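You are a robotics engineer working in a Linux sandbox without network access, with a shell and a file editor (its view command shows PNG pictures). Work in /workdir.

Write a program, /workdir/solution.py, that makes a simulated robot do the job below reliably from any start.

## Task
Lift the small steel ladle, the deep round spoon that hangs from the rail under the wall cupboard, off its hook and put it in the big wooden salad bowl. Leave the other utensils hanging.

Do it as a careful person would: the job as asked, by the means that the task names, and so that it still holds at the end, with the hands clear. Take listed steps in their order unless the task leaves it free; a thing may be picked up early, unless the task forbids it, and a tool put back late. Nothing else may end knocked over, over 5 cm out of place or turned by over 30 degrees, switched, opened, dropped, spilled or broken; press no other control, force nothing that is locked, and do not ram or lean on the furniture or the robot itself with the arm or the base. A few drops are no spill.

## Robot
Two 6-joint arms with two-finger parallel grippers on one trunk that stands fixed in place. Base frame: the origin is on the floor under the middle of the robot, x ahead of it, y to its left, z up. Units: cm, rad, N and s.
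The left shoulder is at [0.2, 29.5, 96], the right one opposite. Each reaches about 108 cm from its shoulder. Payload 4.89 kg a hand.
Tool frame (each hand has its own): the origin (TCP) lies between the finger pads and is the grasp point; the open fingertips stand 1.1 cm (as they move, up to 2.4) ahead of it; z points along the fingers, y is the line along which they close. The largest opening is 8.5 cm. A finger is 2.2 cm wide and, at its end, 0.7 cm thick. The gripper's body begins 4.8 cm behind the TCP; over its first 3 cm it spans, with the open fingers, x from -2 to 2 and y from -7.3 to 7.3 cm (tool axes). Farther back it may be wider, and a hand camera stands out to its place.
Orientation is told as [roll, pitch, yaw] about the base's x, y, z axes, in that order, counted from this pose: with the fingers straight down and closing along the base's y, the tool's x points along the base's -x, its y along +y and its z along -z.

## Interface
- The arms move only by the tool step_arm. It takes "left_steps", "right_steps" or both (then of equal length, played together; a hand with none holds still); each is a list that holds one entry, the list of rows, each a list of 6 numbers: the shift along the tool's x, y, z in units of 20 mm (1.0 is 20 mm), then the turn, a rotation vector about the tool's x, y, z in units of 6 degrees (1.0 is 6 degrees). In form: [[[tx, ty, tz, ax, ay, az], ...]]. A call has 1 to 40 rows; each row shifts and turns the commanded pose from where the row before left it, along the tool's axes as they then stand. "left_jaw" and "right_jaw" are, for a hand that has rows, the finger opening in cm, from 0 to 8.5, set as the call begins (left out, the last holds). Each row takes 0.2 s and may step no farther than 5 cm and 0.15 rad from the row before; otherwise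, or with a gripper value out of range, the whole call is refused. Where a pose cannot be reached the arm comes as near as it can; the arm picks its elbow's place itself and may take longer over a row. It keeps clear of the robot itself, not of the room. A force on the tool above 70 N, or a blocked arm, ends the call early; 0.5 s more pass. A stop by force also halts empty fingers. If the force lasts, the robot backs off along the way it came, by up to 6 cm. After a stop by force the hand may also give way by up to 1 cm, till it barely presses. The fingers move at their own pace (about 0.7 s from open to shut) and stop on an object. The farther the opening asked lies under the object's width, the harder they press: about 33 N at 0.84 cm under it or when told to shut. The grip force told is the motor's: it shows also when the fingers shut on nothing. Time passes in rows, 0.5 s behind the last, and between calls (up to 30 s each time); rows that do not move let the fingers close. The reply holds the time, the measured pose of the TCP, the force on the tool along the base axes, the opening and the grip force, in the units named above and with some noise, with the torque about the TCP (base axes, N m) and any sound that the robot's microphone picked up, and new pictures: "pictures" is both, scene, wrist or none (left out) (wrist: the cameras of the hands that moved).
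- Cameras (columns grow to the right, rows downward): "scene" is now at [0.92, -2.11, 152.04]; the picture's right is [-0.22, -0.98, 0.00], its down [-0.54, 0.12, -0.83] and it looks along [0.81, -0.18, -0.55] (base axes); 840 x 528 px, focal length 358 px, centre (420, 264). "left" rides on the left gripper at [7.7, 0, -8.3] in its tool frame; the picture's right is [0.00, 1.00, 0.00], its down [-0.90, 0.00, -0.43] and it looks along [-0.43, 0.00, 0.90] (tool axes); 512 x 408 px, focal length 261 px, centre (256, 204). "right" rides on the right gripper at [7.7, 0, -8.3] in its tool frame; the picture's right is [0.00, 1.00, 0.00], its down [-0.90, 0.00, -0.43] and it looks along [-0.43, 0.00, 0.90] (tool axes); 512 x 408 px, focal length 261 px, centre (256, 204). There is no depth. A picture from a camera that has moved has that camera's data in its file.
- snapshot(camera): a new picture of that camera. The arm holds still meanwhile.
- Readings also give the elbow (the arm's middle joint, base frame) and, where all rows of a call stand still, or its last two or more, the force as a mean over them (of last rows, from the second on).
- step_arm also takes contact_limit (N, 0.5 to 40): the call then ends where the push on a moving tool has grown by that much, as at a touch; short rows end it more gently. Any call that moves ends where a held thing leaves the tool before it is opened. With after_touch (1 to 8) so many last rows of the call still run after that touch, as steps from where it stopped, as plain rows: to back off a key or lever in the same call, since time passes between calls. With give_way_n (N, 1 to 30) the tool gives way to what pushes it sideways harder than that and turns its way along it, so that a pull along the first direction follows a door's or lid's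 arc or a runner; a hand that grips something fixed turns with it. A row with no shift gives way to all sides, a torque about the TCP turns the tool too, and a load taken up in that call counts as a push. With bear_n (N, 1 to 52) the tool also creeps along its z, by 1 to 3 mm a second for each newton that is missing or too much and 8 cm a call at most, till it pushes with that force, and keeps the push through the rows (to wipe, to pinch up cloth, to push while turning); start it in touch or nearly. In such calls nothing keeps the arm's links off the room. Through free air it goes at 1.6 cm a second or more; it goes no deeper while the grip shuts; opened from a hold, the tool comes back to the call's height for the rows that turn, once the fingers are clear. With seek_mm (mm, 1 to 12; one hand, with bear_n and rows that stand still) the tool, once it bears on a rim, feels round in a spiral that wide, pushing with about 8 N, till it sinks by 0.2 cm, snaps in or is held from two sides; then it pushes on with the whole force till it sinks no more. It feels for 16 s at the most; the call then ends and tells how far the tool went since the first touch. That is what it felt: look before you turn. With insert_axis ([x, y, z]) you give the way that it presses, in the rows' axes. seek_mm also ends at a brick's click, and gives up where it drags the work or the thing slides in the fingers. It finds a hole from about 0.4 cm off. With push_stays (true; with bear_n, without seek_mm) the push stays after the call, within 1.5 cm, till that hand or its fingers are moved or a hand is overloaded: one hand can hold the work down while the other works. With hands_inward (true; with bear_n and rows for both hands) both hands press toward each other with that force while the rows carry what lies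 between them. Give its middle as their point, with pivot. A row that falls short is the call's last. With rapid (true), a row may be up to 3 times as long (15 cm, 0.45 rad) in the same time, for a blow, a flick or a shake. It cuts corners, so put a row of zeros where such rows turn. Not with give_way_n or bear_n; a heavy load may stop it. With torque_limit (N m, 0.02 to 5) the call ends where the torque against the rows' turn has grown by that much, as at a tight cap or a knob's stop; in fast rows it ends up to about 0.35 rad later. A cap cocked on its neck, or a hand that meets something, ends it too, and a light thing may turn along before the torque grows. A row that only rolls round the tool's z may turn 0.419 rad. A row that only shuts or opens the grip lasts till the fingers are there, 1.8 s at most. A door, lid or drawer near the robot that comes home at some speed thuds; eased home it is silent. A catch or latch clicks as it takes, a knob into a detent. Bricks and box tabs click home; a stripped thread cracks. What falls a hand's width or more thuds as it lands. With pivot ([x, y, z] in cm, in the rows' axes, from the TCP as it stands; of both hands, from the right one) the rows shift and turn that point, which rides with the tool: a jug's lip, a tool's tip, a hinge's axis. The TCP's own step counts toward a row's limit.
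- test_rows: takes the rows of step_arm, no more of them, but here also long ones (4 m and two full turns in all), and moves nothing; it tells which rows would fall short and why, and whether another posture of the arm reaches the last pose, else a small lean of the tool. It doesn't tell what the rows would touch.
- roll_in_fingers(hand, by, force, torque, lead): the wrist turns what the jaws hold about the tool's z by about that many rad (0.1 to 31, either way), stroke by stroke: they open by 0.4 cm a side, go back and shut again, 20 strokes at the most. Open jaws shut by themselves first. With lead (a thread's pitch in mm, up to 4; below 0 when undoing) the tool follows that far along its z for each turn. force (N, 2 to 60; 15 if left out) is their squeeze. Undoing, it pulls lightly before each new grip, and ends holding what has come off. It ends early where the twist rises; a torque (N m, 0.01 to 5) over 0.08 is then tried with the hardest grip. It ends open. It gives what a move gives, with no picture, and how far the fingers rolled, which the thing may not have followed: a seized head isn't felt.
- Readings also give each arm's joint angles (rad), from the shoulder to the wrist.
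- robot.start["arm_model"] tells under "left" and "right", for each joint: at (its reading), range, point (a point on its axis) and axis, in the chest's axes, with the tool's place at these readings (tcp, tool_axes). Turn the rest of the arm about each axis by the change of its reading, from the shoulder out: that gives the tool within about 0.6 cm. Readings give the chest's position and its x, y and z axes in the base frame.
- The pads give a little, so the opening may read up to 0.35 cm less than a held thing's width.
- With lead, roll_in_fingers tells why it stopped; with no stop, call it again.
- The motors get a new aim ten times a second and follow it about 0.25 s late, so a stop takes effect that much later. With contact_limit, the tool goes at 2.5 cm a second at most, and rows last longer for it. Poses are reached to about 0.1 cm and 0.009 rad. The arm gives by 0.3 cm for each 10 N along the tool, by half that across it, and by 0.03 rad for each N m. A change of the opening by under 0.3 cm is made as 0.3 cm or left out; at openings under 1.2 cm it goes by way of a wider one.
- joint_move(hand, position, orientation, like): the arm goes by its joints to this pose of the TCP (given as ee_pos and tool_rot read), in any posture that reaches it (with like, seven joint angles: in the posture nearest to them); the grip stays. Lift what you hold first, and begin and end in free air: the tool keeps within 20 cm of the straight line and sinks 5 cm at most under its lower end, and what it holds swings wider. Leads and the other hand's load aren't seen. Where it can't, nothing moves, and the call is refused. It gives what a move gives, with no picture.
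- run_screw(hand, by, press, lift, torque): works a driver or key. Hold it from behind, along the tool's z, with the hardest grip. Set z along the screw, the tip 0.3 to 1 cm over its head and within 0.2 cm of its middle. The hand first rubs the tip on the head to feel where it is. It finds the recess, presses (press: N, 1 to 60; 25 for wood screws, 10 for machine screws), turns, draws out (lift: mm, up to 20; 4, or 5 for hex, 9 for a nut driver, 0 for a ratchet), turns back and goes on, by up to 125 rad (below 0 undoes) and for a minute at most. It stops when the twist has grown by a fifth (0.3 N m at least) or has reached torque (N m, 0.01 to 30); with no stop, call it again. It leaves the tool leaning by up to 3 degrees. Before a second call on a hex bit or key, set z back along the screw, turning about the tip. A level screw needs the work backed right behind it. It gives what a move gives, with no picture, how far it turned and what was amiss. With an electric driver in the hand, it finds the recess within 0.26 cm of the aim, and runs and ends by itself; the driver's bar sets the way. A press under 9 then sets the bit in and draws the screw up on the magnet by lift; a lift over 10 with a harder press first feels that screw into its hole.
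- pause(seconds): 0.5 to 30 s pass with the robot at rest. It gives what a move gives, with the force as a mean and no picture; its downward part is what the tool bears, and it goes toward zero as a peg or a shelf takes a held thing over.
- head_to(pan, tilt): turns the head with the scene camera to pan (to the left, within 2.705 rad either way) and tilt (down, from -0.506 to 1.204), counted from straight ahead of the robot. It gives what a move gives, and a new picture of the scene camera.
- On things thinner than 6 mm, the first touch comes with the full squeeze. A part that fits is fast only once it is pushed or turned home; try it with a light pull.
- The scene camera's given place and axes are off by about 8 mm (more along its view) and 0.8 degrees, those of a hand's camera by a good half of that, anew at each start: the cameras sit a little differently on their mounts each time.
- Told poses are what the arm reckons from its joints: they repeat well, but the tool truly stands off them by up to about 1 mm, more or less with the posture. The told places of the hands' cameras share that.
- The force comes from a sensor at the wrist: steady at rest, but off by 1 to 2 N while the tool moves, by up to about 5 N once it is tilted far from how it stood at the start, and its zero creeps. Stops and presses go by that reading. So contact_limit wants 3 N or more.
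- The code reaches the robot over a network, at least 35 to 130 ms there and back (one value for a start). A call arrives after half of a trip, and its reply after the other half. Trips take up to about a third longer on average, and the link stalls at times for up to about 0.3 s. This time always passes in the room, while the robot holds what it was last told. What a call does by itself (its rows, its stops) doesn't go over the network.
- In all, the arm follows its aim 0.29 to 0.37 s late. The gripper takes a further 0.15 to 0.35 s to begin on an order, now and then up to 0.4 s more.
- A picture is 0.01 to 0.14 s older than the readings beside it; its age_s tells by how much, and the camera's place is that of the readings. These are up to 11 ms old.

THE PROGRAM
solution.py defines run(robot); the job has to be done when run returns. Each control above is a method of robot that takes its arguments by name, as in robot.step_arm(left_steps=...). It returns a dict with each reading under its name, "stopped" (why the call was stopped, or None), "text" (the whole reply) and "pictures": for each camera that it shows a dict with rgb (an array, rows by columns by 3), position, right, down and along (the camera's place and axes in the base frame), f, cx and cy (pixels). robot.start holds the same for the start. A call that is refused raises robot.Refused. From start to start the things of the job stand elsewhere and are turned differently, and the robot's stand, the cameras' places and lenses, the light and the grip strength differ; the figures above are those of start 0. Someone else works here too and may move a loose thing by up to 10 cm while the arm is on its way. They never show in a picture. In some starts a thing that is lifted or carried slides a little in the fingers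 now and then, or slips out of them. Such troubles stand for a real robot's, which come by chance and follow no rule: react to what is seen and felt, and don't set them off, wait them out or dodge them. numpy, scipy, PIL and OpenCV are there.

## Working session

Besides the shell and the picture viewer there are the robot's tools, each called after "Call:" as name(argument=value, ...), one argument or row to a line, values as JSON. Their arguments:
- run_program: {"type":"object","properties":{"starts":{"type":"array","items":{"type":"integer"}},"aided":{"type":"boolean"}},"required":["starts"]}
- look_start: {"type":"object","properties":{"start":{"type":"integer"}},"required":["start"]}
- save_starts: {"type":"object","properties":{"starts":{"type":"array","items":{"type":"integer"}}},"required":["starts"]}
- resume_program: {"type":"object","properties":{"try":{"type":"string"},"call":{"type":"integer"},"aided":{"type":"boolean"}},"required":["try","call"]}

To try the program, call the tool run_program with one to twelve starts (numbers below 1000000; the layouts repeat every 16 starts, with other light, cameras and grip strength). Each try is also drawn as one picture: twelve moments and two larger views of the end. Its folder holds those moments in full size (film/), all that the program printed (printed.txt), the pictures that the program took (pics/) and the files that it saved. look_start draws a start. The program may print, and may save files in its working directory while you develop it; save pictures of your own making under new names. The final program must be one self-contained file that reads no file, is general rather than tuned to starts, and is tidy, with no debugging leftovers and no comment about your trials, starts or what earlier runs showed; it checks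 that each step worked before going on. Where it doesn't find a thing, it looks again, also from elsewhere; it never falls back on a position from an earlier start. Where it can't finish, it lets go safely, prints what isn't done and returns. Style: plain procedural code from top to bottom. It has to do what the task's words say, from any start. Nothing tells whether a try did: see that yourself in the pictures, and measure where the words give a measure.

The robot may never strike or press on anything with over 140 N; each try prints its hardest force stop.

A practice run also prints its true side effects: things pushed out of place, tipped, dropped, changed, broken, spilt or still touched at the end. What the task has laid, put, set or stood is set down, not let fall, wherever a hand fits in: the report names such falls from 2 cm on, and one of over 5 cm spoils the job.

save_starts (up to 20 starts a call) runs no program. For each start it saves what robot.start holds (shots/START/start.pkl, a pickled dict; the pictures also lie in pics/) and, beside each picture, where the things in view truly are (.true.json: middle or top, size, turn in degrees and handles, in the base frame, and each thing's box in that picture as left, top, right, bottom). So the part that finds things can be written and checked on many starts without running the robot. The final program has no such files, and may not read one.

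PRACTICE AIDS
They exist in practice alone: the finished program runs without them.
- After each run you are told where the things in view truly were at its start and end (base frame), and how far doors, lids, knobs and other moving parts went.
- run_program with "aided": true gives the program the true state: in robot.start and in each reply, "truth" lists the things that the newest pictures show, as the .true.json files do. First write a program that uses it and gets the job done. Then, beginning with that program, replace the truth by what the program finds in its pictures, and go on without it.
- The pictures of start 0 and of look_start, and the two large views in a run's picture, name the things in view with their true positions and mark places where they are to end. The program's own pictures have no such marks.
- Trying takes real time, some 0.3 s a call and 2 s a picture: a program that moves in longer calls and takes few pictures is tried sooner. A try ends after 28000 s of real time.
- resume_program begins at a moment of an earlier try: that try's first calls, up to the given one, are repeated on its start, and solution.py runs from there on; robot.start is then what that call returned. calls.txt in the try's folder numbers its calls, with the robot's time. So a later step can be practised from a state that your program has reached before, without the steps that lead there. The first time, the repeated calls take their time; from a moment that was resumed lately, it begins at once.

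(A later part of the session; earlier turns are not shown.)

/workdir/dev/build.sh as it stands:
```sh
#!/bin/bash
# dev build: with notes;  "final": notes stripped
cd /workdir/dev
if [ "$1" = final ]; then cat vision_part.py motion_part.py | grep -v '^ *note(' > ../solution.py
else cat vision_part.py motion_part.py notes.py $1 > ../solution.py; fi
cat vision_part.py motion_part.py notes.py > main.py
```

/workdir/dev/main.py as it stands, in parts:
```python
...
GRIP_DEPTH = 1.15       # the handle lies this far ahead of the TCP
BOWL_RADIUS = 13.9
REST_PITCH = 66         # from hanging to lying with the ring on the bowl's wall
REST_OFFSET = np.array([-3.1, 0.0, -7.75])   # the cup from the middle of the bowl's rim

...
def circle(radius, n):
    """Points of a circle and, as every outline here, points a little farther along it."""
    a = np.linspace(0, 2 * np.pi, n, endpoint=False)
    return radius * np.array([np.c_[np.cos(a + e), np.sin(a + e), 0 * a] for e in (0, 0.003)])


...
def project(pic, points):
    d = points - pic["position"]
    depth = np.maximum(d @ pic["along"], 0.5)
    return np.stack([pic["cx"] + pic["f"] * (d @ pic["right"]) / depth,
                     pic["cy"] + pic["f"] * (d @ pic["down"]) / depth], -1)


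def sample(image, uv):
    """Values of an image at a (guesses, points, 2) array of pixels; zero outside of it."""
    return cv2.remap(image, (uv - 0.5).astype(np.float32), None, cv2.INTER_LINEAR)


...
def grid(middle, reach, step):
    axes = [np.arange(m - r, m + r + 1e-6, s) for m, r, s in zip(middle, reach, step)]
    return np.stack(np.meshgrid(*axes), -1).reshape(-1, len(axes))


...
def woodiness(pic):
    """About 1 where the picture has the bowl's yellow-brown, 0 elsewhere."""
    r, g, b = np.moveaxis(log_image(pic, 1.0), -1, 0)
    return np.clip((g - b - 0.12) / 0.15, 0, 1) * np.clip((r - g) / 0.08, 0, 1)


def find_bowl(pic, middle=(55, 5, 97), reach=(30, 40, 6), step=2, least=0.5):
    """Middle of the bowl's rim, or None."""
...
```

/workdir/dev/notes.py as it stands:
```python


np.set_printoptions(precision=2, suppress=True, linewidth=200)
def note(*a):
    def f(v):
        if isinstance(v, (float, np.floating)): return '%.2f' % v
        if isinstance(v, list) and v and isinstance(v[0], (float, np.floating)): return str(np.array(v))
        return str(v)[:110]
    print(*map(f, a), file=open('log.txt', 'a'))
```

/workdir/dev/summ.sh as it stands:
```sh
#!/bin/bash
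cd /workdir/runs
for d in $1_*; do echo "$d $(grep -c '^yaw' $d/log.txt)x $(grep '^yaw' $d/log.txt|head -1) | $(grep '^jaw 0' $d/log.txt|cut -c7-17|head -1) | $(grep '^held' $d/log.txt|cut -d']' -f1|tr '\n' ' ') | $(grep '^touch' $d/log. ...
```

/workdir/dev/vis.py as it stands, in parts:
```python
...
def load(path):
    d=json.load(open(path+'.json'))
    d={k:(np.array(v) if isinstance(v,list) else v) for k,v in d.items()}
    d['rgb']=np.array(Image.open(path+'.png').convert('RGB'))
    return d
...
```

Call:
run_program(
  starts=[32,50,66],
)

```text
start 32: the program ran to its end; ended at 73 s after 39 calls; force stops 0; side effects: none; picture: runs/029_start32/film.png
truly, at the start (base frame, cm): small ladle middle [97.5, -4.8, 122.6], turned -90.0 degrees; wooden salad bowl middle [54.6, 4.0, 91.5], turned -90.0 degrees
truly, at the end (base frame, cm): small ladle middle [57.6, 3.8, 91.9], turned -90.0 degrees; wooden salad bowl middle [54.6, 4.0, 91.5], turned -90.0 degrees
truly, parts that move: paper towel box door turns from 0 (shut) to 100 (open) degrees: 0 at the start, 0 to 0 on the way, 0 at the end; first screen leaf turns from 0 (shut) to 165 (open) degrees: 0 at the start, 0 to 0 on the way, 0 at the end; second screen leaf turns from 0 (shut) to 85 (open) degrees: 0 at the start, 0 to 0 on the way, 0 at the end; silicone tipped tongs arm turns from 0 (shut) to 12 (open) degrees: -0 at the start, -0 to -0 on the way, -0 at the end; third screen leaf turns from 0 (shut) to 165 (open) degrees: -0 at the start, -0 to -0 on the way, -0 at the end; ninth rack link turns from 0 (shut) to 85 (open) degrees: -0 at the start, -0 to -0 on the way, -0 at the end; eighth rack link turns from 0 (shut) to 85 (open) degrees: -0 at the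 start, -0 to -0 on the way, -0 at the end; seventh rack link turns from 0 (shut) to 85 (open) degrees: 0 at the start, 0 to 0 on the way, 0 at the end
Done: the ladle lies in the bowl.

start 50: the program ran to its end; ended at 73 s after 42 calls; force stops 0; side effects: none; picture: runs/029_start50/film.png
truly, at the start (base frame, cm): small ladle middle [97.5, -4.8, 122.6], turned -90.0 degrees; wooden salad bowl middle [56.2, 12.9, 91.5], turned -87.0 degrees
truly, at the end (base frame, cm): small ladle middle [59.1, 12.4, 91.8], turned -90.0 degrees; wooden salad bowl middle [56.2, 12.9, 91.5], turned -87.0 degrees
truly, parts that move: paper towel box door turns from 0 (shut) to 100 (open) degrees: 0 at the start, 0 to 0 on the way, 0 at the end; first screen leaf turns from 0 (shut) to 165 (open) degrees: 0 at the start, 0 to 0 on the way, 0 at the end; second screen leaf turns from 0 (shut) to 85 (open) degrees: 0 at the start, 0 to 0 on the way, 0 at the end; silicone tipped tongs arm turns from 0 (shut) to 12 (open) degrees: -0 at the start, -0 to -0 on the way, -0 at the end; third screen leaf turns from 0 (shut) to 165 (open) degrees: -0 at the start, -0 to -0 on the way, -0 at the end; ninth rack link turns from 0 (shut) to 85 (open) degrees: -0 at the start, -0 to -0 on the way, -0 at the end; eighth rack link turns from 0 (shut) to 85 (open) degrees: -0 at the start, -0 to -0 on the way, -0 at the end; seventh rack link turns from 0 (shut) to 85 (open) degrees: 0 at the start, 0 to 0 on the way, 0 at the end
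Done: the ladle lies in the bowl.

start 66: the program ran to its end; ended at 76 s after 41 calls; force stops 0; side effects: none; picture: runs/029_start66/film.png
truly, at the start (base frame, cm): small ladle middle [97.5, -4.8, 122.6], turned -90.0 degrees; wooden salad bowl middle [56.2, 12.9, 91.5], turned -87.0 degrees
truly, at the end (base frame, cm): small ladle middle [58.5, 13.1, 91.4], turned -88.0 degrees; wooden salad bowl middle [56.2, 12.9, 91.5], turned -87.0 degrees
truly, parts that move: paper towel box door turns from 0 (shut) to 100 (open) degrees: 0 at the start, 0 to 0 on the way, 0 at the end; first screen leaf turns from 0 (shut) to 165 (open) degrees: 0 at the start, 0 to 0 on the way, 0 at the end; second screen leaf turns from 0 (shut) to 85 (open) degrees: 0 at the start, 0 to 0 on the way, 0 at the end; silicone tipped tongs arm turns from 0 (shut) to 12 (open) degrees: -0 at the start, -0 to -0 on the way, -0 at the end; third screen leaf turns from 0 (shut) to 165 (open) degrees: -0 at the start, -0 to -0 on the way, -0 at the end; ninth rack link turns from 0 (shut) to 85 (open) degrees: -0 at the start, -0 to -0 on the way, -0 at the end; eighth rack link turns from 0 (shut) to 85 (open) degrees: -0 at the start, -0 to -0 on the way, -0 at the end; seventh rack link turns from 0 (shut) to 85 (open) degrees: 0 at the start, 0 to 0 on the way, 0 at the end
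Done: the ladle lies in the bowl.
```

```bash
cd /workdir/dev; ./summ.sh 029; grep -A14 '^yaw' ../runs/029_start66/log.txt | cut -c1-130; python - <<'E'
from vis import *
import glob
ims=[np.array(Image.open(sorted(glob.glob('../runs/029_start%d/pics/*left.png'%s))[-1]).convert('RGB'))[40:340,106:406] for s in (32,50,66)]
Image.fromarray(np.hstack(ims)).save('z.png')
E
```

```text
029_start32 1x yaw 0 -6 | 0.77 24.20  | held 0.38 [ 0.22 -0.05 -0.36  3.19 -4.45  | touch [-0.01 -0.05  0.15]  0
029_start50 1x yaw 0 -9 | 0.76 29.80  | held 0.32 [ 0.2   0.11 -0.07 -1.87 -2.45  | touch [0.13 0.03 0.29]  0
029_start66 1x yaw 0 -8 | 0.76 30.60  | held 0.32 [-0.12 -0.22  0.44 -0.16 -0.42  | touch [ 0.03  0.01 -0.89]  0
yaw 0 -8
jaw 4 3.99 0.10 None
move left [ 92.62  -3.93 120.93] [ 92.57  -3.91 120.94] [ 0.1 -4.   1.6] 3.99 0.00 None
refine 0.41 [ 97.66  -4.92 116.14] [-0.01 -0.03  0.01 -0.39  0.48  0.19]
move left [ 98.44  -4.74 120.92] [ 98.47  -4.68 120.94] [ 0.2 -3.8  1.7] 3.99 0.00 None
jaw 0 0.76 30.60 None
move left [ 98.44  -4.74 120.92] [ 98.36  -4.78 120.98] [ 0.9 -4.   1.3] 0.76 30.80 None
jaw 1.60 1.65 0.00 None
move left [ 98.44  -4.74 120.92] [ 98.52  -4.72 120.9 ] [ 0.3 -4.4  1.6] 1.65 0.10 None
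jaw 0 0.76 30.40 None
move left [ 98.41  -4.72 121.52] [ 98.49  -4.76 121.41] [ 0.8 -3.9  0.7] 0.76 30.80 None
move left [ 96.31  -4.72 123.27] [ 96.24  -4.78 123.38] [ 1.2 -3.5  0.7] 0.76 30.90 None
move left [ 93.41  -4.72 123.27] [ 93.44  -4.65 123.23] [ 0.7 -3.3  0.9] 0.76 30.60 None
move left [ 89.41  -5.22 117.97] [ 89.43  -5.19 118.  ] [ 0.7 -4.1  1.4] 0.76 31.10 None
move left [ 74.41  -4.72 116.97] [ 74.32  -4.64 117.  ] [ 1.  -4.2  0.9] 0.76 30.60 None
```

View /workdir/dev/z.png

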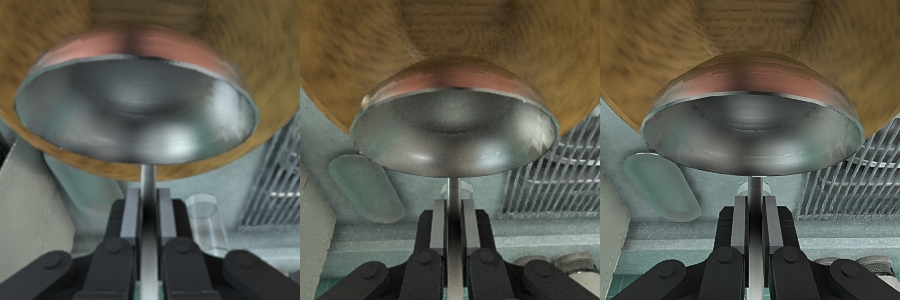

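Call:
run_program(
  starts=[128,130,135,144,146,151,160,162,167,176,178,194],
)

```text
start 128: the program ran to its end; ended at 76 s after 41 calls; force stops 0; side effects: none; picture: runs/030_start128/film.png
truly, at the start (base frame, cm): small ladle middle [97.5, -4.8, 122.6], turned -90.0 degrees; wooden salad bowl middle [54.6, 4.0, 91.5], turned -90.0 degrees
truly, at the end (base frame, cm): small ladle middle [57.4, 4.3, 91.7], turned -88.0 degrees; wooden salad bowl middle [54.6, 4.0, 91.5], turned -90.0 degrees
truly, parts that move: paper towel box door turns from 0 (shut) to 100 (open) degrees: 0 at the start, 0 to 0 on the way, 0 at the end; first screen leaf turns from 0 (shut) to 165 (open) degrees: 0 at the start, 0 to 0 on the way, 0 at the end; second screen leaf turns from 0 (shut) to 85 (open) degrees: 0 at the start, 0 to 0 on the way, 0 at the end; silicone tipped tongs arm turns from 0 (shut) to 12 (open) degrees: -0 at the start, -0 to -0 on the way, -0 at the end; third screen leaf turns from 0 (shut) to 165 (open) degrees: -0 at the start, -0 to -0 on the way, -0 at the end; ninth rack link turns from 0 (shut) to 85 (open) degrees: -0 at the start, -0 to -0 on the way, -0 at the end; eighth rack link turns from 0 (shut) to 85 (open) degrees: -0 at the start, -0 to -0 on the way, -0 at the end; seventh rack link turns from 0 (shut) to 85 (open) degrees: 0 at the start, 0 to 0 on the way, 0 at the end
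Done: the ladle lies in the bowl.

start 130: the program ran to its end; ended at 74 s after 43 calls; force stops 0; side effects: none; picture: runs/030_start130/film.png
truly, at the start (base frame, cm): small ladle middle [97.5, -4.8, 122.6], turned -90.0 degrees; wooden salad bowl middle [56.2, 12.9, 91.5], turned -87.0 degrees
truly, at the end (base frame, cm): small ladle middle [58.8, 12.9, 91.6], turned -88.0 degrees; wooden salad bowl middle [56.2, 12.9, 91.5], turned -87.0 degrees
truly, parts that move: paper towel box door turns from 0 (shut) to 100 (open) degrees: 0 at the start, 0 to 0 on the way, 0 at the end; first screen leaf turns from 0 (shut) to 165 (open) degrees: 0 at the start, 0 to 0 on the way, 0 at the end; second screen leaf turns from 0 (shut) to 85 (open) degrees: 0 at the start, 0 to 0 on the way, 0 at the end; silicone tipped tongs arm turns from 0 (shut) to 12 (open) degrees: -0 at the start, -0 to -0 on the way, -0 at the end; third screen leaf turns from 0 (shut) to 165 (open) degrees: -0 at the start, -0 to -0 on the way, -0 at the end; ninth rack link turns from 0 (shut) to 85 (open) degrees: -0 at the start, -0 to -0 on the way, -0 at the end; eighth rack link turns from 0 (shut) to 85 (open) degrees: -0 at the start, -0 to -0 on the way, -0 at the end; seventh rack link turns from 0 (shut) to 85 (open) degrees: 0 at the start, 0 to 0 on the way, 0 at the end
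Done: the ladle lies in the bowl.

start 135: the program ran to its end; ended at 65 s after 29 calls; force stops 0; side effects: none; picture: runs/030_start135/film.png
truly, at the start (base frame, cm): small ladle middle [92.5, -4.8, 122.6], turned -90.0 degrees; wooden salad bowl middle [57.0, 8.1, 91.5], turned -90.0 degrees; paper towel box door middle [77.6, 6.9, 134.3], turned to 0.0 degrees (shut 0.0, open 100.0)
truly, at the end (base frame, cm): small ladle middle [59.6, 7.4, 91.6], turned -93.0 degrees; wooden salad bowl middle [57.0, 8.1, 91.5], turned -90.0 degrees
truly, parts that move: paper towel box door turns from 0 (shut) to 100 (open) degrees: 0 at the start, 0 to 0 on the way, 0 at the end; ninth rack link turns from 0 (shut) to 85 (open) degrees: -0 at the start, -0 to -0 on the way, -0 at the end; eighth rack link turns from 0 (shut) to 85 (open) degrees: -0 at the start, -0 to -0 on the way, -0 at the end; seventh rack link turns from 0 (shut) to 85 (open) degrees: 0 at the start, 0 to 0 on the way, 0 at the end; sixth rack link turns from 0 (shut) to 85 (open) degrees: -0 at the start, -0 to -0 on the way, -0 at the end; first screen leaf turns from 0 (shut) to 165 (open) degrees: 0 at the start, 0 to 0 on the way, 0 at the end; second screen leaf turns from 0 (shut) to 85 (open) degrees: 0 at the start, 0 to 0 on the way, 0 at the end; silicone tipped tongs arm turns from 0 (shut) to 12 (open) degrees: -0 at the start, -0 to -0 on the way, -0 at the end
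Done: the ladle lies in the bowl.

start 144: the program ran to its end; ended at 72 s after 39 calls; force stops 0; side effects: none; picture: runs/030_start144/film.png
truly, at the start (base frame, cm): small ladle middle [97.5, -4.8, 122.6], turned -90.0 degrees; wooden salad bowl middle [54.6, 4.0, 91.5], turned -90.0 degrees
truly, at the end (base frame, cm): small ladle middle [57.3, 3.5, 91.7], turned -88.0 degrees; wooden salad bowl middle [54.6, 4.0, 91.5], turned -90.0 degrees
truly, parts that move: paper towel box door turns from 0 (shut) to 100 (open) degrees: 0 at the start, 0 to 0 on the way, 0 at the end; first screen leaf turns from 0 (shut) to 165 (open) degrees: 0 at the start, 0 to 0 on the way, 0 at the end; second screen leaf turns from 0 (shut) to 85 (open) degrees: 0 at the start, 0 to 0 on the way, 0 at the end; silicone tipped tongs arm turns from 0 (shut) to 12 (open) degrees: -0 at the start, -0 to -0 on the way, -0 at the end; third screen leaf turns from 0 (shut) to 165 (open) degrees: -0 at the start, -0 to -0 on the way, -0 at the end; ninth rack link turns from 0 (shut) to 85 (open) degrees: -0 at the start, -0 to -0 on the way, -0 at the end; eighth rack link turns from 0 (shut) to 85 (open) degrees: -0 at the start, -0 to -0 on the way, -0 at the end; seventh rack link turns from 0 (shut) to 85 (open) degrees: 0 at the start, 0 to 0 on the way, 0 at the end
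Done: the ladle lies in the bowl.

start 146: the program ran to its end; ended at 73 s after 42 calls; force stops 0; side effects: none; picture: runs/030_start146/film.png
truly, at the start (base frame, cm): small ladle middle [97.5, -4.8, 122.6], turned -90.0 degrees; wooden salad bowl middle [56.2, 12.9, 91.5], turned -87.0 degrees
truly, at the end (base frame, cm): small ladle middle [59.0, 12.7, 91.8], turned -88.0 degrees; wooden salad bowl middle [56.2, 12.9, 91.5], turned -87.0 degrees
truly, parts that move: paper towel box door turns from 0 (shut) to 100 (open) degrees: 0 at the start, 0 to 0 on the way, 0 at the end; first screen leaf turns from 0 (shut) to 165 (open) degrees: 0 at the start, 0 to 0 on the way, 0 at the end; second screen leaf turns from 0 (shut) to 85 (open) degrees: 0 at the start, 0 to 0 on the way, 0 at the end; silicone tipped tongs arm turns from 0 (shut) to 12 (open) degrees: -0 at the start, -0 to -0 on the way, -0 at the end; third screen leaf turns from 0 (shut) to 165 (open) degrees: -0 at the start, -0 to -0 on the way, -0 at the end; ninth rack link turns from 0 (shut) to 85 (open) degrees: -0 at the start, -0 to -0 on the way, -0 at the end; eighth rack link turns from 0 (shut) to 85 (open) degrees: -0 at the start, -0 to -0 on the way, -0 at the end; seventh rack link turns from 0 (shut) to 85 (open) degrees: 0 at the start, 0 to 0 on the way, 0 at the end
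Done: the ladle lies in the bowl.

start 151: the program ran to its end; ended at 67 s after 29 calls; force stops 0; side effects: none; picture: runs/030_start151/film.png
truly, at the start (base frame, cm): small ladle middle [92.5, -4.8, 122.6], turned -90.0 degrees; wooden salad bowl middle [57.0, 8.1, 91.5], turned -90.0 degrees; paper towel box door middle [77.6, 7.0, 134.3], turned to 0.0 degrees (shut 0.0, open 100.0); first screen leaf middle [70.4, -14.0, 105.5], turned to 0.0 degrees (shut 0.0, open 165.0)
truly, at the end (base frame, cm): small ladle middle [59.9, 8.1, 91.8], turned -90.0 degrees; wooden salad bowl middle [57.0, 8.1, 91.5], turned -90.0 degrees
truly, parts that move: paper towel box door turns from 0 (shut) to 100 (open) degrees: 0 at the start, 0 to 0 on the way, 0 at the end; first screen leaf turns from 0 (shut) to 165 (open) degrees: 0 at the start, 0 to 0 on the way, 0 at the end; ninth rack link turns from 0 (shut) to 85 (open) degrees: -0 at the start, -0 to -0 on the way, -0 at the end; eighth rack link turns from 0 (shut) to 85 (open) degrees: -0 at the start, -0 to -0 on the way, -0 at the end; seventh rack link turns from 0 (shut) to 85 (open) degrees: 0 at the start, 0 to 0 on the way, 0 at the end; sixth rack link turns from 0 (shut) to 85 (open) degrees: -0 at the start, -0 to -0 on the way, -0 at the end; silicone tipped tongs arm turns from 0 (shut) to 12 (open) degrees: -0 at the start, -0 to -0 on the way, -0 at the end; second screen leaf turns from 0 (shut) to 85 (open) degrees: 0 at the start, 0 to 0 on the way, 0 at the end
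Done: the ladle lies in the bowl.

start 160: the program ran to its end; ended at 72 s after 41 calls; force stops 0; side effects: none; picture: runs/030_start160/film.png
truly, at the start (base frame, cm): small ladle middle [97.5, -4.8, 122.6], turned -90.0 degrees; wooden salad bowl middle [54.6, 4.0, 91.5], turned -90.0 degrees
truly, at the end (base frame, cm): small ladle middle [57.4, 4.5, 91.7], turned -88.0 degrees; wooden salad bowl middle [54.6, 4.0, 91.5], turned -90.0 degrees
truly, parts that move: paper towel box door turns from 0 (shut) to 100 (open) degrees: 0 at the start, 0 to 0 on the way, 0 at the end; first screen leaf turns from 0 (shut) to 165 (open) degrees: 0 at the start, 0 to 0 on the way, 0 at the end; second screen leaf turns from 0 (shut) to 85 (open) degrees: 0 at the start, 0 to 0 on the way, 0 at the end; silicone tipped tongs arm turns from 0 (shut) to 12 (open) degrees: -0 at the start, -0 to -0 on the way, -0 at the end; third screen leaf turns from 0 (shut) to 165 (open) degrees: -0 at the start, -0 to -0 on the way, -0 at the end; ninth rack link turns from 0 (shut) to 85 (open) degrees: -0 at the start, -0 to -0 on the way, -0 at the end; eighth rack link turns from 0 (shut) to 85 (open) degrees: -0 at the start, -0 to -0 on the way, -0 at the end; seventh rack link turns from 0 (shut) to 85 (open) degrees: 0 at the start, 0 to 0 on the way, 0 at the end
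Done: the ladle lies in the bowl.

start 162: the program ran to its end; ended at 74 s after 40 calls; force stops 0; side effects: none; picture: runs/030_start162/film.png
truly, at the start (base frame, cm): small ladle middle [97.5, -4.8, 122.6], turned -90.0 degrees; wooden salad bowl middle [56.2, 12.9, 91.5], turned -87.0 degrees
truly, at the end (base frame, cm): small ladle middle [58.7, 13.3, 91.6], turned -88.0 degrees; wooden salad bowl middle [56.2, 12.9, 91.5], turned -87.0 degrees
truly, parts that move: paper towel box door turns from 0 (shut) to 100 (open) degrees: 0 at the start, 0 to 0 on the way, 0 at the end; first screen leaf turns from 0 (shut) to 165 (open) degrees: 0 at the start, 0 to 0 on the way, 0 at the end; second screen leaf turns from 0 (shut) to 85 (open) degrees: 0 at the start, 0 to 0 on the way, 0 at the end; silicone tipped tongs arm turns from 0 (shut) to 12 (open) degrees: -0 at the start, -0 to -0 on the way, -0 at the end; third screen leaf turns from 0 (shut) to 165 (open) degrees: -0 at the start, -0 to -0 on the way, -0 at the end; ninth rack link turns from 0 (shut) to 85 (open) degrees: -0 at the start, -0 to -0 on the way, -0 at the end; eighth rack link turns from 0 (shut) to 85 (open) degrees: -0 at the start, -0 to -0 on the way, -0 at the end; seventh rack link turns from 0 (shut) to 85 (open) degrees: 0 at the start, 0 to 0 on the way, 0 at the end
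Done: the ladle lies in the bowl.

start 167: the program ran to its end; ended at 64 s after 29 calls; force stops 0; side effects: none; picture: runs/030_start167/film.png
truly, at the start (base frame, cm): small ladle middle [92.5, -4.8, 122.6], turned -90.0 degrees; wooden salad bowl middle [57.0, 8.1, 91.5], turned -90.0 degrees; paper towel box door middle [77.6, 6.9, 134.3], turned to 0.0 degrees (shut 0.0, open 100.0)
truly, at the end (base frame, cm): small ladle middle [59.5, 8.0, 91.6], turned -90.0 degrees; wooden salad bowl middle [57.0, 8.1, 91.5], turned -90.0 degrees
truly, parts that move: paper towel box door turns from 0 (shut) to 100 (open) degrees: 0 at the start, 0 to 0 on the way, 0 at the end; ninth rack link turns from 0 (shut) to 85 (open) degrees: -0 at the start, -0 to -0 on the way, -0 at the end; eighth rack link turns from 0 (shut) to 85 (open) degrees: -0 at the start, -0 to -0 on the way, -0 at the end; seventh rack link turns from 0 (shut) to 85 (open) degrees: 0 at the start, 0 to 0 on the way, 0 at the end; sixth rack link turns from 0 (shut) to 85 (open) degrees: -0 at the start, -0 to -0 on the way, -0 at the end; fifth rack link turns from 0 (shut) to 85 (open) degrees: -0 at the start, -0 to -0 on the way, -0 at the end; first screen leaf turns from 0 (shut) to 165 (open) degrees: 0 at the start, 0 to 0 on the way, 0 at the end; second screen leaf turns from 0 (shut) to 85 (open) degrees: 0 at the start, 0 to 0 on the way, 0 at the end
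Done: the ladle lies in the bowl.

start 176: the program ran to its end; ended at 75 s after 42 calls; force stops 0; side effects: none; picture: runs/030_start176/film.png
truly, at the start (base frame, cm): small ladle middle [97.5, -4.8, 122.6], turned -90.0 degrees; wooden salad bowl middle [54.6, 4.0, 91.5], turned -90.0 degrees
truly, at the end (base frame, cm): small ladle middle [57.5, 4.2, 91.8], turned -89.0 degrees; wooden salad bowl middle [54.6, 4.0, 91.5], turned -90.0 degrees
truly, parts that move: paper towel box door turns from 0 (shut) to 100 (open) degrees: 0 at the start, 0 to 0 on the way, 0 at the end; first screen leaf turns from 0 (shut) to 165 (open) degrees: 0 at the start, 0 to 0 on the way, 0 at the end; silicone tipped tongs arm turns from 0 (shut) to 12 (open) degrees: -0 at the start, -0 to -0 on the way, -0 at the end; second screen leaf turns from 0 (shut) to 85 (open) degrees: 0 at the start, 0 to 0 on the way, 0 at the end; third screen leaf turns from 0 (shut) to 165 (open) degrees: -0 at the start, -0 to -0 on the way, -0 at the end; ninth rack link turns from 0 (shut) to 85 (open) degrees: -0 at the start, -0 to -0 on the way, -0 at the end; eighth rack link turns from 0 (shut) to 85 (open) degrees: -0 at the start, -0 to -0 on the way, -0 at the end; seventh rack link turns from 0 (shut) to 85 (open) degrees: 0 at the start, 0 to 0 on the way, 0 at the end
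Done: the ladle lies in the bowl.

start 178: the program ran to its end; ended at 76 s after 43 calls; force stops 0; side effects: none; picture: runs/030_start178/film.png
truly, at the start (base frame, cm): small ladle middle [97.5, -4.8, 122.6], turned -90.0 degrees; wooden salad bowl middle [56.2, 12.9, 91.5], turned -87.0 degrees
truly, at the end (base frame, cm): small ladle middle [59.3, 12.9, 92.0], turned -91.0 degrees; wooden salad bowl middle [56.2, 12.9, 91.5], turned -87.0 degrees
truly, parts that move: paper towel box door turns from 0 (shut) to 100 (open) degrees: 0 at the start, 0 to 0 on the way, 0 at the end; first screen leaf turns from 0 (shut) to 165 (open) degrees: 0 at the start, 0 to 0 on the way, 0 at the end; second screen leaf turns from 0 (shut) to 85 (open) degrees: 0 at the start, 0 to 0 on the way, 0 at the end; silicone tipped tongs arm turns from 0 (shut) to 12 (open) degrees: -0 at the start, -0 to -0 on the way, -0 at the end; third screen leaf turns from 0 (shut) to 165 (open) degrees: -0 at the start, -0 to -0 on the way, -0 at the end; ninth rack link turns from 0 (shut) to 85 (open) degrees: -0 at the start, -0 to -0 on the way, -0 at the end; eighth rack link turns from 0 (shut) to 85 (open) degrees: -0 at the start, -0 to -0 on the way, -0 at the end; seventh rack link turns from 0 (shut) to 85 (open) degrees: 0 at the start, 0 to 0 on the way, 0 at the end
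Done: the ladle lies in the bowl.

start 194: the program ran to its end; ended at 74 s after 41 calls; force stops 0; side effects: none; picture: runs/030_start194/film.png
truly, at the start (base frame, cm): small ladle middle [97.5, -4.8, 122.6], turned -90.0 degrees; wooden salad bowl middle [56.2, 12.9, 91.5], turned -87.0 degrees
truly, at the end (base frame, cm): small ladle middle [58.7, 12.7, 91.6], turned -90.0 degrees; wooden salad bowl middle [56.2, 12.9, 91.5], turned -87.0 degrees
truly, parts that move: paper towel box door turns from 0 (shut) to 100 (open) degrees: 0 at the start, 0 to 0 on the way, 0 at the end; first screen leaf turns from 0 (shut) to 165 (open) degrees: 0 at the start, 0 to 0 on the way, 0 at the end; second screen leaf turns from 0 (shut) to 85 (open) degrees: 0 at the start, 0 to 0 on the way, 0 at the end; silicone tipped tongs arm turns from 0 (shut) to 12 (open) degrees: -0 at the start, -0 to -0 on the way, -0 at the end; third screen leaf turns from 0 (shut) to 165 (open) degrees: -0 at the start, -0 to -0 on the way, -0 at the end; ninth rack link turns from 0 (shut) to 85 (open) degrees: -0 at the start, -0 to -0 on the way, -0 at the end; eighth rack link turns from 0 (shut) to 85 (open) degrees: -0 at the start, -0 to -0 on the way, -0 at the end; seventh rack link turns from 0 (shut) to 85 (open) degrees: 0 at the start, 0 to 0 on the way, 0 at the end
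Done: the ladle lies in the bowl.
```

```bash
cd /workdir/dev; ./summ.sh 030; ./build.sh final; cd ..; grep -n 'note\|open(' solution.py; python -m pyflakes solution.py 2>/dev/null; awk 'length>120{print FILENAME": "FNR": "length}' solution.py; wc -l solution.py; sed -n '225,500p' solution.py
```

```text
030_start128 1x yaw 0 -8 | 0.77 39.00  | held 0.39 [ 0.02 -0.18  0.25  1.32 -6.07  | touch [ 0.05  0.07 -0.12]  0
030_start130 1x yaw 0 -7 | 0.75 19.80  | held 0.38 [-0.04 -0.01  0.05 -0.07 -1.63 held 0.39 [-0.02  0.03 -0.03  0.19 -0.53  | touch [-0.19 -0.05 -0.31]  0
030_start135 1x yaw 0 0 | 0.76 35.80  | held 0.23 [ 0.21  0.69 -0.12 -4.97  6.99  | touch [-0.06  0.02  0.13]  0
030_start144 1x yaw 0 -6 | 0.76 42.90  | held 0.37 [-0.02  0.02  0.13  0.76 -2.98  | touch [ 0.01 -0.08  0.04]  0
030_start146 1x yaw 0 -9 | 0.78 39.50  | held 0.44 [ 0.05  0.08 -0.    0.57 -0.69  | touch [ 0.15 -0.11  0.01]  0
030_start151 1x yaw 0 0 | 0.74 37.70  | held 0.40 [ 0.15  0.13 -0.14  1.59  3.1   | touch [0.01 0.07 0.04]  0
030_start160 1x yaw 0 -8 | 0.77 28.00  | held 0.34 [  0.22  -0.62   0.     2.62 -15.23  | touch [-0.08  0.23 -0.08]  0
030_start162 1x yaw 0 -7 | 0.76 43.90  | held 0.38 [-0.23 -0.19  0.38 -1.19 -3.7   | touch [-0.04  0.06 -0.12]  0
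030_start167 1x yaw 0 0 | 0.77 33.40  | held 0.33 [-0.    0.14  0.09 -0.27  2.37  | touch [-0.14  0.04 -0.26]  0
030_start176 1x yaw 0 -9 | 0.76 23.40  | held 0.40 [ 0.33  0.08 -0.2   2.65 -2.45  | touch [ 0.05  0.13 -0.08]  0
030_start178 1x yaw 0 -9 | 0.77 35.10  | held 0.35 [ 0.13  0.19 -0.25  0.03  0.6   | touch [0.18 0.08 0.41]  0
030_start194 1x yaw 0 -8 | 0.77 35.80  | held 0.41 [-0.01  0.06  0.13  1.13 -2.55  | touch [-0.01 -0.08 -0.28]  0
481 solution.py
    ring = circle(1, 90)[0]

    def score(places, band):
        inner, outer = (project(pic, places[:, None] + ring * (BOWL_RADIUS + d)) for d in (-band, band))
        return (sample(wood, inner) * sample(1 - 1.5 * wood, outer)).mean(-1)
    guesses = grid(middle, reach, [step] * 3)
    place = peaks(lambda g: score(g, step), guesses, guesses, 1, 1)[0]
    for band in (0.6, 0.2):
        place, _ = climb(lambda g: score(g, band), place, [band] * 3)
    quality = score(place[None], 0.8)[0]
    return place if quality > least else None


def bowl_is_filled(pic):
    """Whether something that isn't wood shows inside the bowl; None where the bowl isn't seen."""
    bowl = find_bowl(pic)
    if bowl is None:
        return None
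    inside = grid([0, 0, 0], [BOWL_RADIUS, BOWL_RADIUS, 0], [0.25] * 3)
    inside = inside[np.linalg.norm(inside, axis=1) < BOWL_RADIUS - 1.1]
    share = sample(np.float32(woodiness(pic) < 0.3), project(pic, bowl + inside[None])).mean()
    return share > 0.015


# ---------------------------------------------------------------- moves

def need(condition, trouble):
    if not condition:
        raise RuntimeError(trouble)


def aim(pitch, yaw=0):
    """Tool axes: pitch 0 is fingers down, -90 is fingers ahead with the camera below."""
    return turn("yz", [pitch, yaw]) @ FINGERS_DOWN


def tool_pose(now, hand="left"):
    axes = Rotation.from_euler("xyz", now[hand + "_tool_rot"]).as_matrix() @ FINGERS_DOWN
    return np.array(now[hand + "_ee_pos"]), axes


def rows_between(start, end, stride):
    shift = (end[0] - start[0]) @ start[1]
    swing = Rotation.from_matrix(start[1].T @ end[1]).as_rotvec()
    n = int(max(np.linalg.norm(shift) / stride, np.linalg.norm(swing) / 0.12)) + 1
    return [np.r_[Rotation.from_rotvec(-swing * i / n).apply(shift) / n / 2, np.degrees(swing) / n / 6].tolist()
            for i in range(n)]


def move(robot, now, place, axes, stride=3.0, hand="left", **options):
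    """Go straight to a pose and keep the readings in now; tells whether the hand got there."""
    rows = rows_between(tool_pose(now, hand), (np.array(place), axes), stride)
    for i in range(0, len(rows), 40):
        now.update(robot.step_arm(**{hand + "_steps": [rows[i:i + 40]]}, **options))
        if now["stopped"]:
            return False
    return np.linalg.norm(tool_pose(now, hand)[0] - place) < 0.8


def travel(robot, now, place, axes, stride=3.0, **options):
    """A move through free air, which has to arrive."""
    need(move(robot, now, place, axes, stride, **options), f"the arm didn't get to {np.round(place)}")


def set_jaw(robot, now, opening):
    now.update(robot.step_arm(left_steps=[[[0] * 6] * 3], left_jaw=opening))


def holding(now):
    return 0.25 < now["left_width"] < 1.5


def look(robot, now):
    """A picture of the left hand's camera, with the hand at rest."""
    now.update(robot.step_arm(left_steps=[[[0] * 6]], pictures="wrist"))
    return shifted(dict(now["pictures"]["left"], tool=tool_pose(now)), now["camera_shift"])


def withdraw(robot, now):
    """Take the hand out from under the cupboard, or up out of the bowl, and park it."""
    (x, y, z), tool = tool_pose(now)
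    if tool[0, 2] > 0.9:
        travel(robot, now, [min(x, 62), y, min(z, 121)], tool, 2)
        travel(robot, now, OVER_COUNTER, aim(-40))
    elif z < 112:
        travel(robot, now, [x, y, 113], tool, 2)
    travel(robot, now, LEFT_PARK, FINGERS_DOWN, left_jaw=8.5)


def survey(robot, now, find, hand_views=()):
    """Look for a thing with the head in several directions, then with the hand from other places."""
    for pan, tilt in HEAD_VIEWS:
        found = find(robot.head_to(pan=pan, tilt=tilt)["pictures"]["scene"])
        if found is not None:
            return found
    for place, pitch in hand_views:
        travel(robot, now, place, aim(pitch))
        found = find(look(robot, now))
        withdraw(robot, now)
        if found is not None:
            return found
    return None


# ---------------------------------------------------------------- the job

def measure_ladle(robot, now, rough):
    """Close in on the hanging ladle with open fingers; gives the pictures and its pose, or None."""
    travel(robot, now, OVER_COUNTER, aim(-40))
    for offset in ([-28, 3, -1], [-32, 7, -4], [-25, 5, 0]):
        travel(robot, now, rough + GRIP_POINT + offset, aim(-90))
        pics = [look(robot, now)]
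        found = find_hanging_ladle(pics[0], rough, [12, 7, 7], twist=10)
        if found is not None:
            break
    else:
        return None
    travel(robot, now, found[0] + GRIP_POINT + [-15, 1, 0], aim(-90))
    pics.append(look(robot, now))
    shift = camera_shift(pics)
    now["camera_shift"] = now["camera_shift"] + shift
    pics = [shifted(pic, shift) for pic in pics]
    found = find_hanging_ladle(pics[1], found[0], [4, 3, 3], twist=10)
    if found is None:
        return None
    place, axes, quality = refine_ladle(pics, *found, [0.8, 0.2, 0.3], [1, 1, 3])
    return (pics, place, axes) if quality > 0.2 else None


def squarest_grip(robot, now, point, axes):
    """Tool axes as square to the handle as room and reach allow, and the degrees that they are askew."""
    square = 5 * round(np.clip(np.degrees(np.arctan2(axes[1, 0], axes[0, 0])), -20, 0) / 5)
    for skew in range(0, -11, -1):
        tool = aim(-90, square + skew)
        rows = rows_between(tool_pose(now), (point - GRIP_DEPTH * tool[:, 2] + [0.5, 0, 0.55], tool), 4)
        if "every row is in reach" in robot.test_rows(left_steps=[rows]):
            break
    return tool, skew


def pinch(robot, now):
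    """Shut the fingers; tells whether they are as far apart as the handle is wide."""
    set_jaw(robot, now, 0)
    return 0.6 < now["left_width"] < 1.1


def grip_ladle(robot, now, pics, place, axes):
    """Pinch the handle by its edges; gives the ladle's pose in the tool's frame, or None."""
    tool, skew = squarest_grip(robot, now, place + axes @ GRIP_POINT, axes)
    set_jaw(robot, now, 4)
    travel(robot, now, place + axes @ GRIP_POINT - 7 * tool[:, 2], tool, 2)
    place, axes, quality = refine_ladle(pics + [look(robot, now)], place, axes, [0.3, 0.1, 0.1], [1, 1, 2])
    grip = place + axes @ GRIP_POINT - GRIP_DEPTH * tool[:, 2]
    if quality < 0.2 or not move(robot, now, grip, tool, 0.5, contact_limit=6):
        return None
    if skew < -3 and pinch(robot, now):
        # Pinched askew, the thin handle can roll over: turn it on its hook to face the hand.
        twist = turn("z", skew)
        move(robot, now, grip, twist @ tool, contact_limit=6)
        set_jaw(robot, now, 1.6)
        move(robot, now, grip, tool, contact_limit=6)
        place, axes = grip + twist @ (place - grip), twist @ axes
    if pinch(robot, now):
        return tool.T @ (place - grip), tool.T @ axes
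    set_jaw(robot, now, 4)
    return None


def unhook(robot, now):
    """Lead the ring over the hook's prong, then back and down; if it catches, hang it back."""
    grip, tool = tool_pose(now)
    way = grip + np.array([[0, 0, 0], [0, 0, 0.55], [-2.1, 0, 2.3], [-5, 0, 2.3], [-9, -0.5, -3]])
    for i in range(1, len(way)):
        if not move(robot, now, way[i], tool, 0.3, contact_limit=8):
            break
    else:
        move(robot, now, grip + [-24, 0, -4], tool, 2)
        return True
    if holding(now):
        for place in way[i - 1::-1]:
            move(robot, now, place, tool, 0.3, contact_limit=8)
    set_jaw(robot, now, 4)
    return False


def resting_pose(bowl, held):
    """The tool's pose at which the held ladle lies in the bowl."""
    tool = turn("y", REST_PITCH) @ held[1].T
    return bowl + REST_OFFSET - tool @ held[0], tool


def lay_in_bowl(robot, now, held, bowl):
    """Lower the ladle till it touches the bowl's floor; bowl and grip are measured anew for each go."""
    for _ in range(6):
        rest, tool = resting_pose(bowl, held)
        arrived = holding(now) and move(robot, now, rest + [0, 0, 21], tool, 2)
        if not holding(now):
            return
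        need(arrived, "the way to the bowl is blocked")
        pic = look(robot, now)
        held = held_ladle(pic, *held)
        rough = survey(robot, now, find_bowl)
        expected, bowl = bowl, bowl if rough is None else rough
        seen = find_bowl(pic, bowl, [5, 5, 3], 1, 0.12)
        bowl = bowl if seen is None else seen
        if (rough is None and seen is None) or np.linalg.norm(bowl - expected) > 4:
            continue
        rest, tool = resting_pose(bowl, held)
        if move(robot, now, rest + [0, 0, 12], tool, 2):
            move(robot, now, rest - [0, 0, 2.5], tool, 0.4, contact_limit=3)
        place = tool_pose(now)[0]
        if holding(now) and now["stopped"] and place[2] - rest[2] < 1.5:
            return
        move(robot, now, [*place[:2], rest[2] + 14], tool, 2)
    need(not holding(now), "the ladle couldn't be lowered onto the bowl's floor")


def give_up(robot, now):
    """Set the ladle down, if it is held, and clear the hand."""
    if holding(now):
        (x, y, z), tool = tool_pose(now)[0], aim(REST_PITCH - 90)
        if move(robot, now, [min(x, 58), y, max(z, 112)], tool, 0.5, contact_limit=8):
            move(robot, now, [min(x, 58), y, 85], tool, 0.4, contact_limit=3)
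        set_jaw(robot, now, 3)
    withdraw(robot, now)


def do_job(robot, now):
    travel(robot, now, RIGHT_PARK, FINGERS_DOWN, hand="right")
    withdraw(robot, now)
    for _ in range(4):
        bowl = survey(robot, now, find_bowl, COUNTER_VIEWS)
        need(bowl is not None, "the bowl isn't to be seen")
        rough = survey(robot, now, find_hanging_ladle, RAIL_VIEWS)
        need(rough is not None, "the ladle is neither on its hook nor in the bowl")
        measured = measure_ladle(robot, now, rough[0])
        held = measured and grip_ladle(robot, now, *measured)
        if held and unhook(robot, now):
            lay_in_bowl(robot, now, held, bowl)
            set_jaw(robot, now, 3)
        withdraw(robot, now)
        if survey(robot, now, bowl_is_filled, COUNTER_VIEWS):
            return
    raise RuntimeError("the ladle couldn't be taken off its hook")


def run(robot):
    now = dict(robot.start, camera_shift=np.zeros(3))
    try:
        do_job(robot, now)
        print("Done: the ladle lies in the bowl.")
    except (RuntimeError, robot.Refused) as trouble:
        print(f"Not done: the ladle isn't laid in the bowl ({trouble}).")
        try:
            give_up(robot, now)
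        except (RuntimeError, robot.Refused) as trouble:
            print(f"Not done: the hand isn't parked ({trouble}).")
```

```bash
cd /workdir/dev; grep -E '^(bowl|held|refine)' ../runs/030_start130/log.txt | cut -c1-130;  grep -E '^(held|refine|jaw)' ../runs/030_start160/log.txt | cut -c1-130; python - <<'E'
from vis import *
import glob
ims=[np.array(Image.open(sorted(glob.glob('../runs/030_start%d/pics/*left.png'%s))[-1]).convert('RGB'))[30:330,106:406] for s in (160,135,128,130)]
Image.fromarray(np.hstack(ims)).save('z.png')
E
```

```text
bowl 0.70 [ 52.5   13.01 100.62]
refine 0.47 [ 97.36  -4.78 116.04] [-0.72  0.08 -0.15  0.02 -0.32 -1.44]
refine 0.47 [ 97.63  -4.88 116.14] [ 0.27 -0.11  0.09 -0.1  -0.16  2.79]
held 0.38 [-0.04 -0.01  0.05 -0.07 -1.63] [0.38 0.32 0.38 0.33]
bowl 0.53 [ 51.16  13.11 101.89]
bowl 0.28 [55.95 13.03 96.95]
held 0.39 [-0.02  0.03 -0.03  0.19 -0.53] [0.39 0.39 0.29 0.32]
bowl 0.51 [ 51.04  13.14 102.04]
bowl 0.27 [56.12 13.   96.92]
bowl 0.72 [ 52.93  13.03 100.28]
refine 0.43 [ 97.97  -4.82 116.29] [ 0.89 -0.1   0.1  -0.53 -2.93  0.79]
jaw 4 4.00 0.10 None
refine 0.40 [ 97.84  -4.86 116.26] [-0.12 -0.05 -0.04 -0.19  0.36  0.22]
jaw 0 0.77 28.00 None
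jaw 1.60 1.65 0.00 None
jaw 0 0.77 27.70 None
held 0.34 [  0.22  -0.62   0.     2.62 -15.23] [0.23 0.34 0.24 0.18]
jaw 3 2.99 0.00 None
```

View /workdir/dev/z.png

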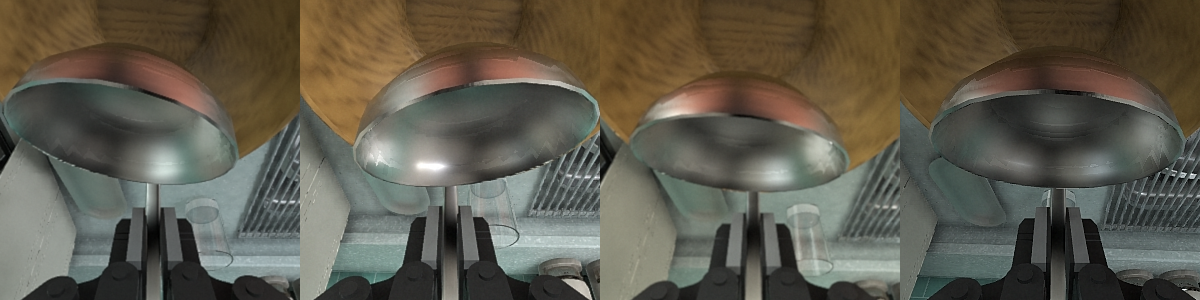

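```bash
cd /workdir/dev; python - <<'E'
from vis import *
import main as M, glob
N=[]
M.note=lambda *a:N.append(a)
F=sorted(glob.glob('../runs/030_start130/pics/*scene.png'))
out=[]
for f in (F[1],F[3]):
    c=load(f[:-4]); b=M.find_bowl(c); print(f,N[-1]); w=M.woodiness(c)
    im=c['rgb'].copy(); W=np.dstack([(w*255).astype(np.uint8)]*3).copy()
    for P,col in ((b,(255,0,0)),(np.array([56.2,12.9,97]),(0,255,0))):
        for uv in M.project(c,P+M.circle(13.9,60)[0]): W[int(uv[1]),int(uv[0])]=col
    u,v=M.project(c,b).astype(int)
    out+= [im[v-70:v+80,u-90:u+90],W[v-70:v+80,u-90:u+90]]
Image.fromarray(cv2.resize(np.hstack(out),None,fx=2,fy=2,interpolation=cv2.INTER_NEAREST)).save('z.png')
E
```

```text
../runs/030_start130/pics/003_scene.png ('bowl', np.float32(0.6989495), array([ 52.5 ,  13.01, 100.62]))
../runs/030_start130/pics/041_scene.png ('bowl', np.float32(0.5310587), array([ 51.16,  13.11, 101.89]))
```

View /workdir/dev/z.png

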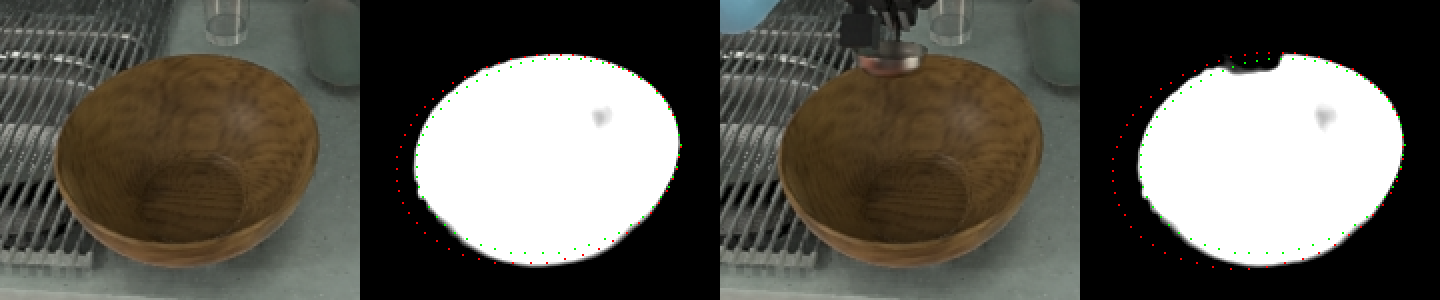

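```bash
cd /workdir/dev; cp vision_part.py vision_part_v3.py; cp motion_part.py motion_part_v3.py; python - <<'E'
s=open('vision_part.py').read()
s=s.replace('''BOWL_RADIUS = 13.9
''','''BOWL_RADIUS = 13.9
BOWL_WALL = [(BOWL_RADIUS, 0), (13.0, -3), (11.3, -6)]       # outer radius, height over the rim
''')
a=s.index('    def score(places, band):'); b=s.index('    guesses = grid(middle, reach, [step] * 3)')
s=s[:a]+'''    def outline(places, wider):
        rings = np.array([project(pic, places[:, None] + ring * (r + wider) + [0, 0, z]) for r, z in BOWL_WALL])
        outermost = np.linalg.norm(rings - project(pic, places)[:, None], axis=-1).argmax(0)
        return np.choose(outermost[..., None], rings)

    def score(places, band):
        return (sample(wood, outline(places, -band)) * sample(1 - 1.5 * wood, outline(places, band))).mean(-1)
'''+s[b:]
open('vision_part.py','w').write(s)
E
./build.sh
cat > t9.py <<'E'
from vis import *
import main as M, glob, time, sys
from multiprocessing import Pool
N=[]
M.note=lambda *a:N.append(a)
B={0:(54.6,4),1:(47,9),2:(56.2,12.9),3:(51.2,9),4:(51,4),5:(51.3,9),6:(46.2,9),7:(57,8.1),8:(51.3,12.5),9:(52.1,7),10:(51.6,14),11:(50.7,9.7),12:(51,11.7),13:(45,2.8),14:(44.7,9)}
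def job(a):
    d,wall=a; M.BOWL_WALL=wall
    true=np.r_[B[int(d.split('start')[1])%16],97]
    sc=sorted(glob.glob(d+'/pics/*scene.png')); out=[]
    for f in (sc[1],sc[-2]):
        M.find_bowl(load(f[:-4])); out+=[N[-1][1],*(N[-1][2]-true)]
    return out
D=[d for k in ('026','030') for d in sorted(glob.glob('../runs/%s_*'%k))]
if __name__=='__main__':
  P=Pool(4)
  for wall in eval(sys.argv[1]):
    t=time.time();R=np.array(P.map(job,[(d,[(13.9,0)]+wall) for d in D]))
    print(wall,'mean',R.mean(0),'sd',R.std(0)[[1,2,3,5,6,7]],'minq',R.min(0)[[0,4]],'%.0fs'%(time.time()-t))
E
OMP_NUM_THREADS=1 python t9.py "[[],[(13,-3),(11.3,-6)],[(12.7,-3),(10.8,-6)],[(13.3,-3),(11.8,-6)],[(13.2,-3),(11,-6)],[(12.5,-4)],[(12.2,-4.5)]]"
```

```text
[] mean [ 0.84 -0.82 -0.15  0.77  0.75 -0.89 -0.15  0.81] sd [1.1  0.72 0.95 1.28 0.73 1.15] minq [0.7  0.51] 7s
[(13, -3), (11.3, -6)] mean [ 1.   -0.47 -0.11  0.51  0.9  -0.46 -0.11  0.48] sd [0.93 0.73 0.78 0.94 0.74 0.77] minq [0.98 0.76] 13s
[(12.7, -3), (10.8, -6)] mean [ 1.   -0.97 -0.17  0.86  0.91 -0.94 -0.17  0.79] sd [0.91 0.72 0.77 0.91 0.72 0.76] minq [0.99 0.76] 13s
[(13.3, -3), (11.8, -6)] mean [ 0.99  0.08 -0.03  0.12  0.89  0.06 -0.03  0.14] sd [0.97 0.75 0.76 0.96 0.75 0.74] minq [0.88 0.73] 11s
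[(13.2, -3), (11, -6)] mean [ 1.   -0.38 -0.09  0.43  0.9  -0.36 -0.09  0.4 ] sd [0.9  0.73 0.78 0.91 0.73 0.78] minq [0.98 0.74] 12s
[(12.5, -4)] mean [ 1.   -0.57 -0.12  0.58  0.9  -0.56 -0.12  0.54] sd [0.91 0.73 0.78 0.92 0.73 0.77] minq [0.99 0.76] 9s
[(12.2, -4.5)] mean [ 1.   -0.59 -0.13  0.59  0.9  -0.57 -0.13  0.55] sd [0.92 0.73 0.79 0.92 0.73 0.77] minq [0.99 0.76] 10s
```

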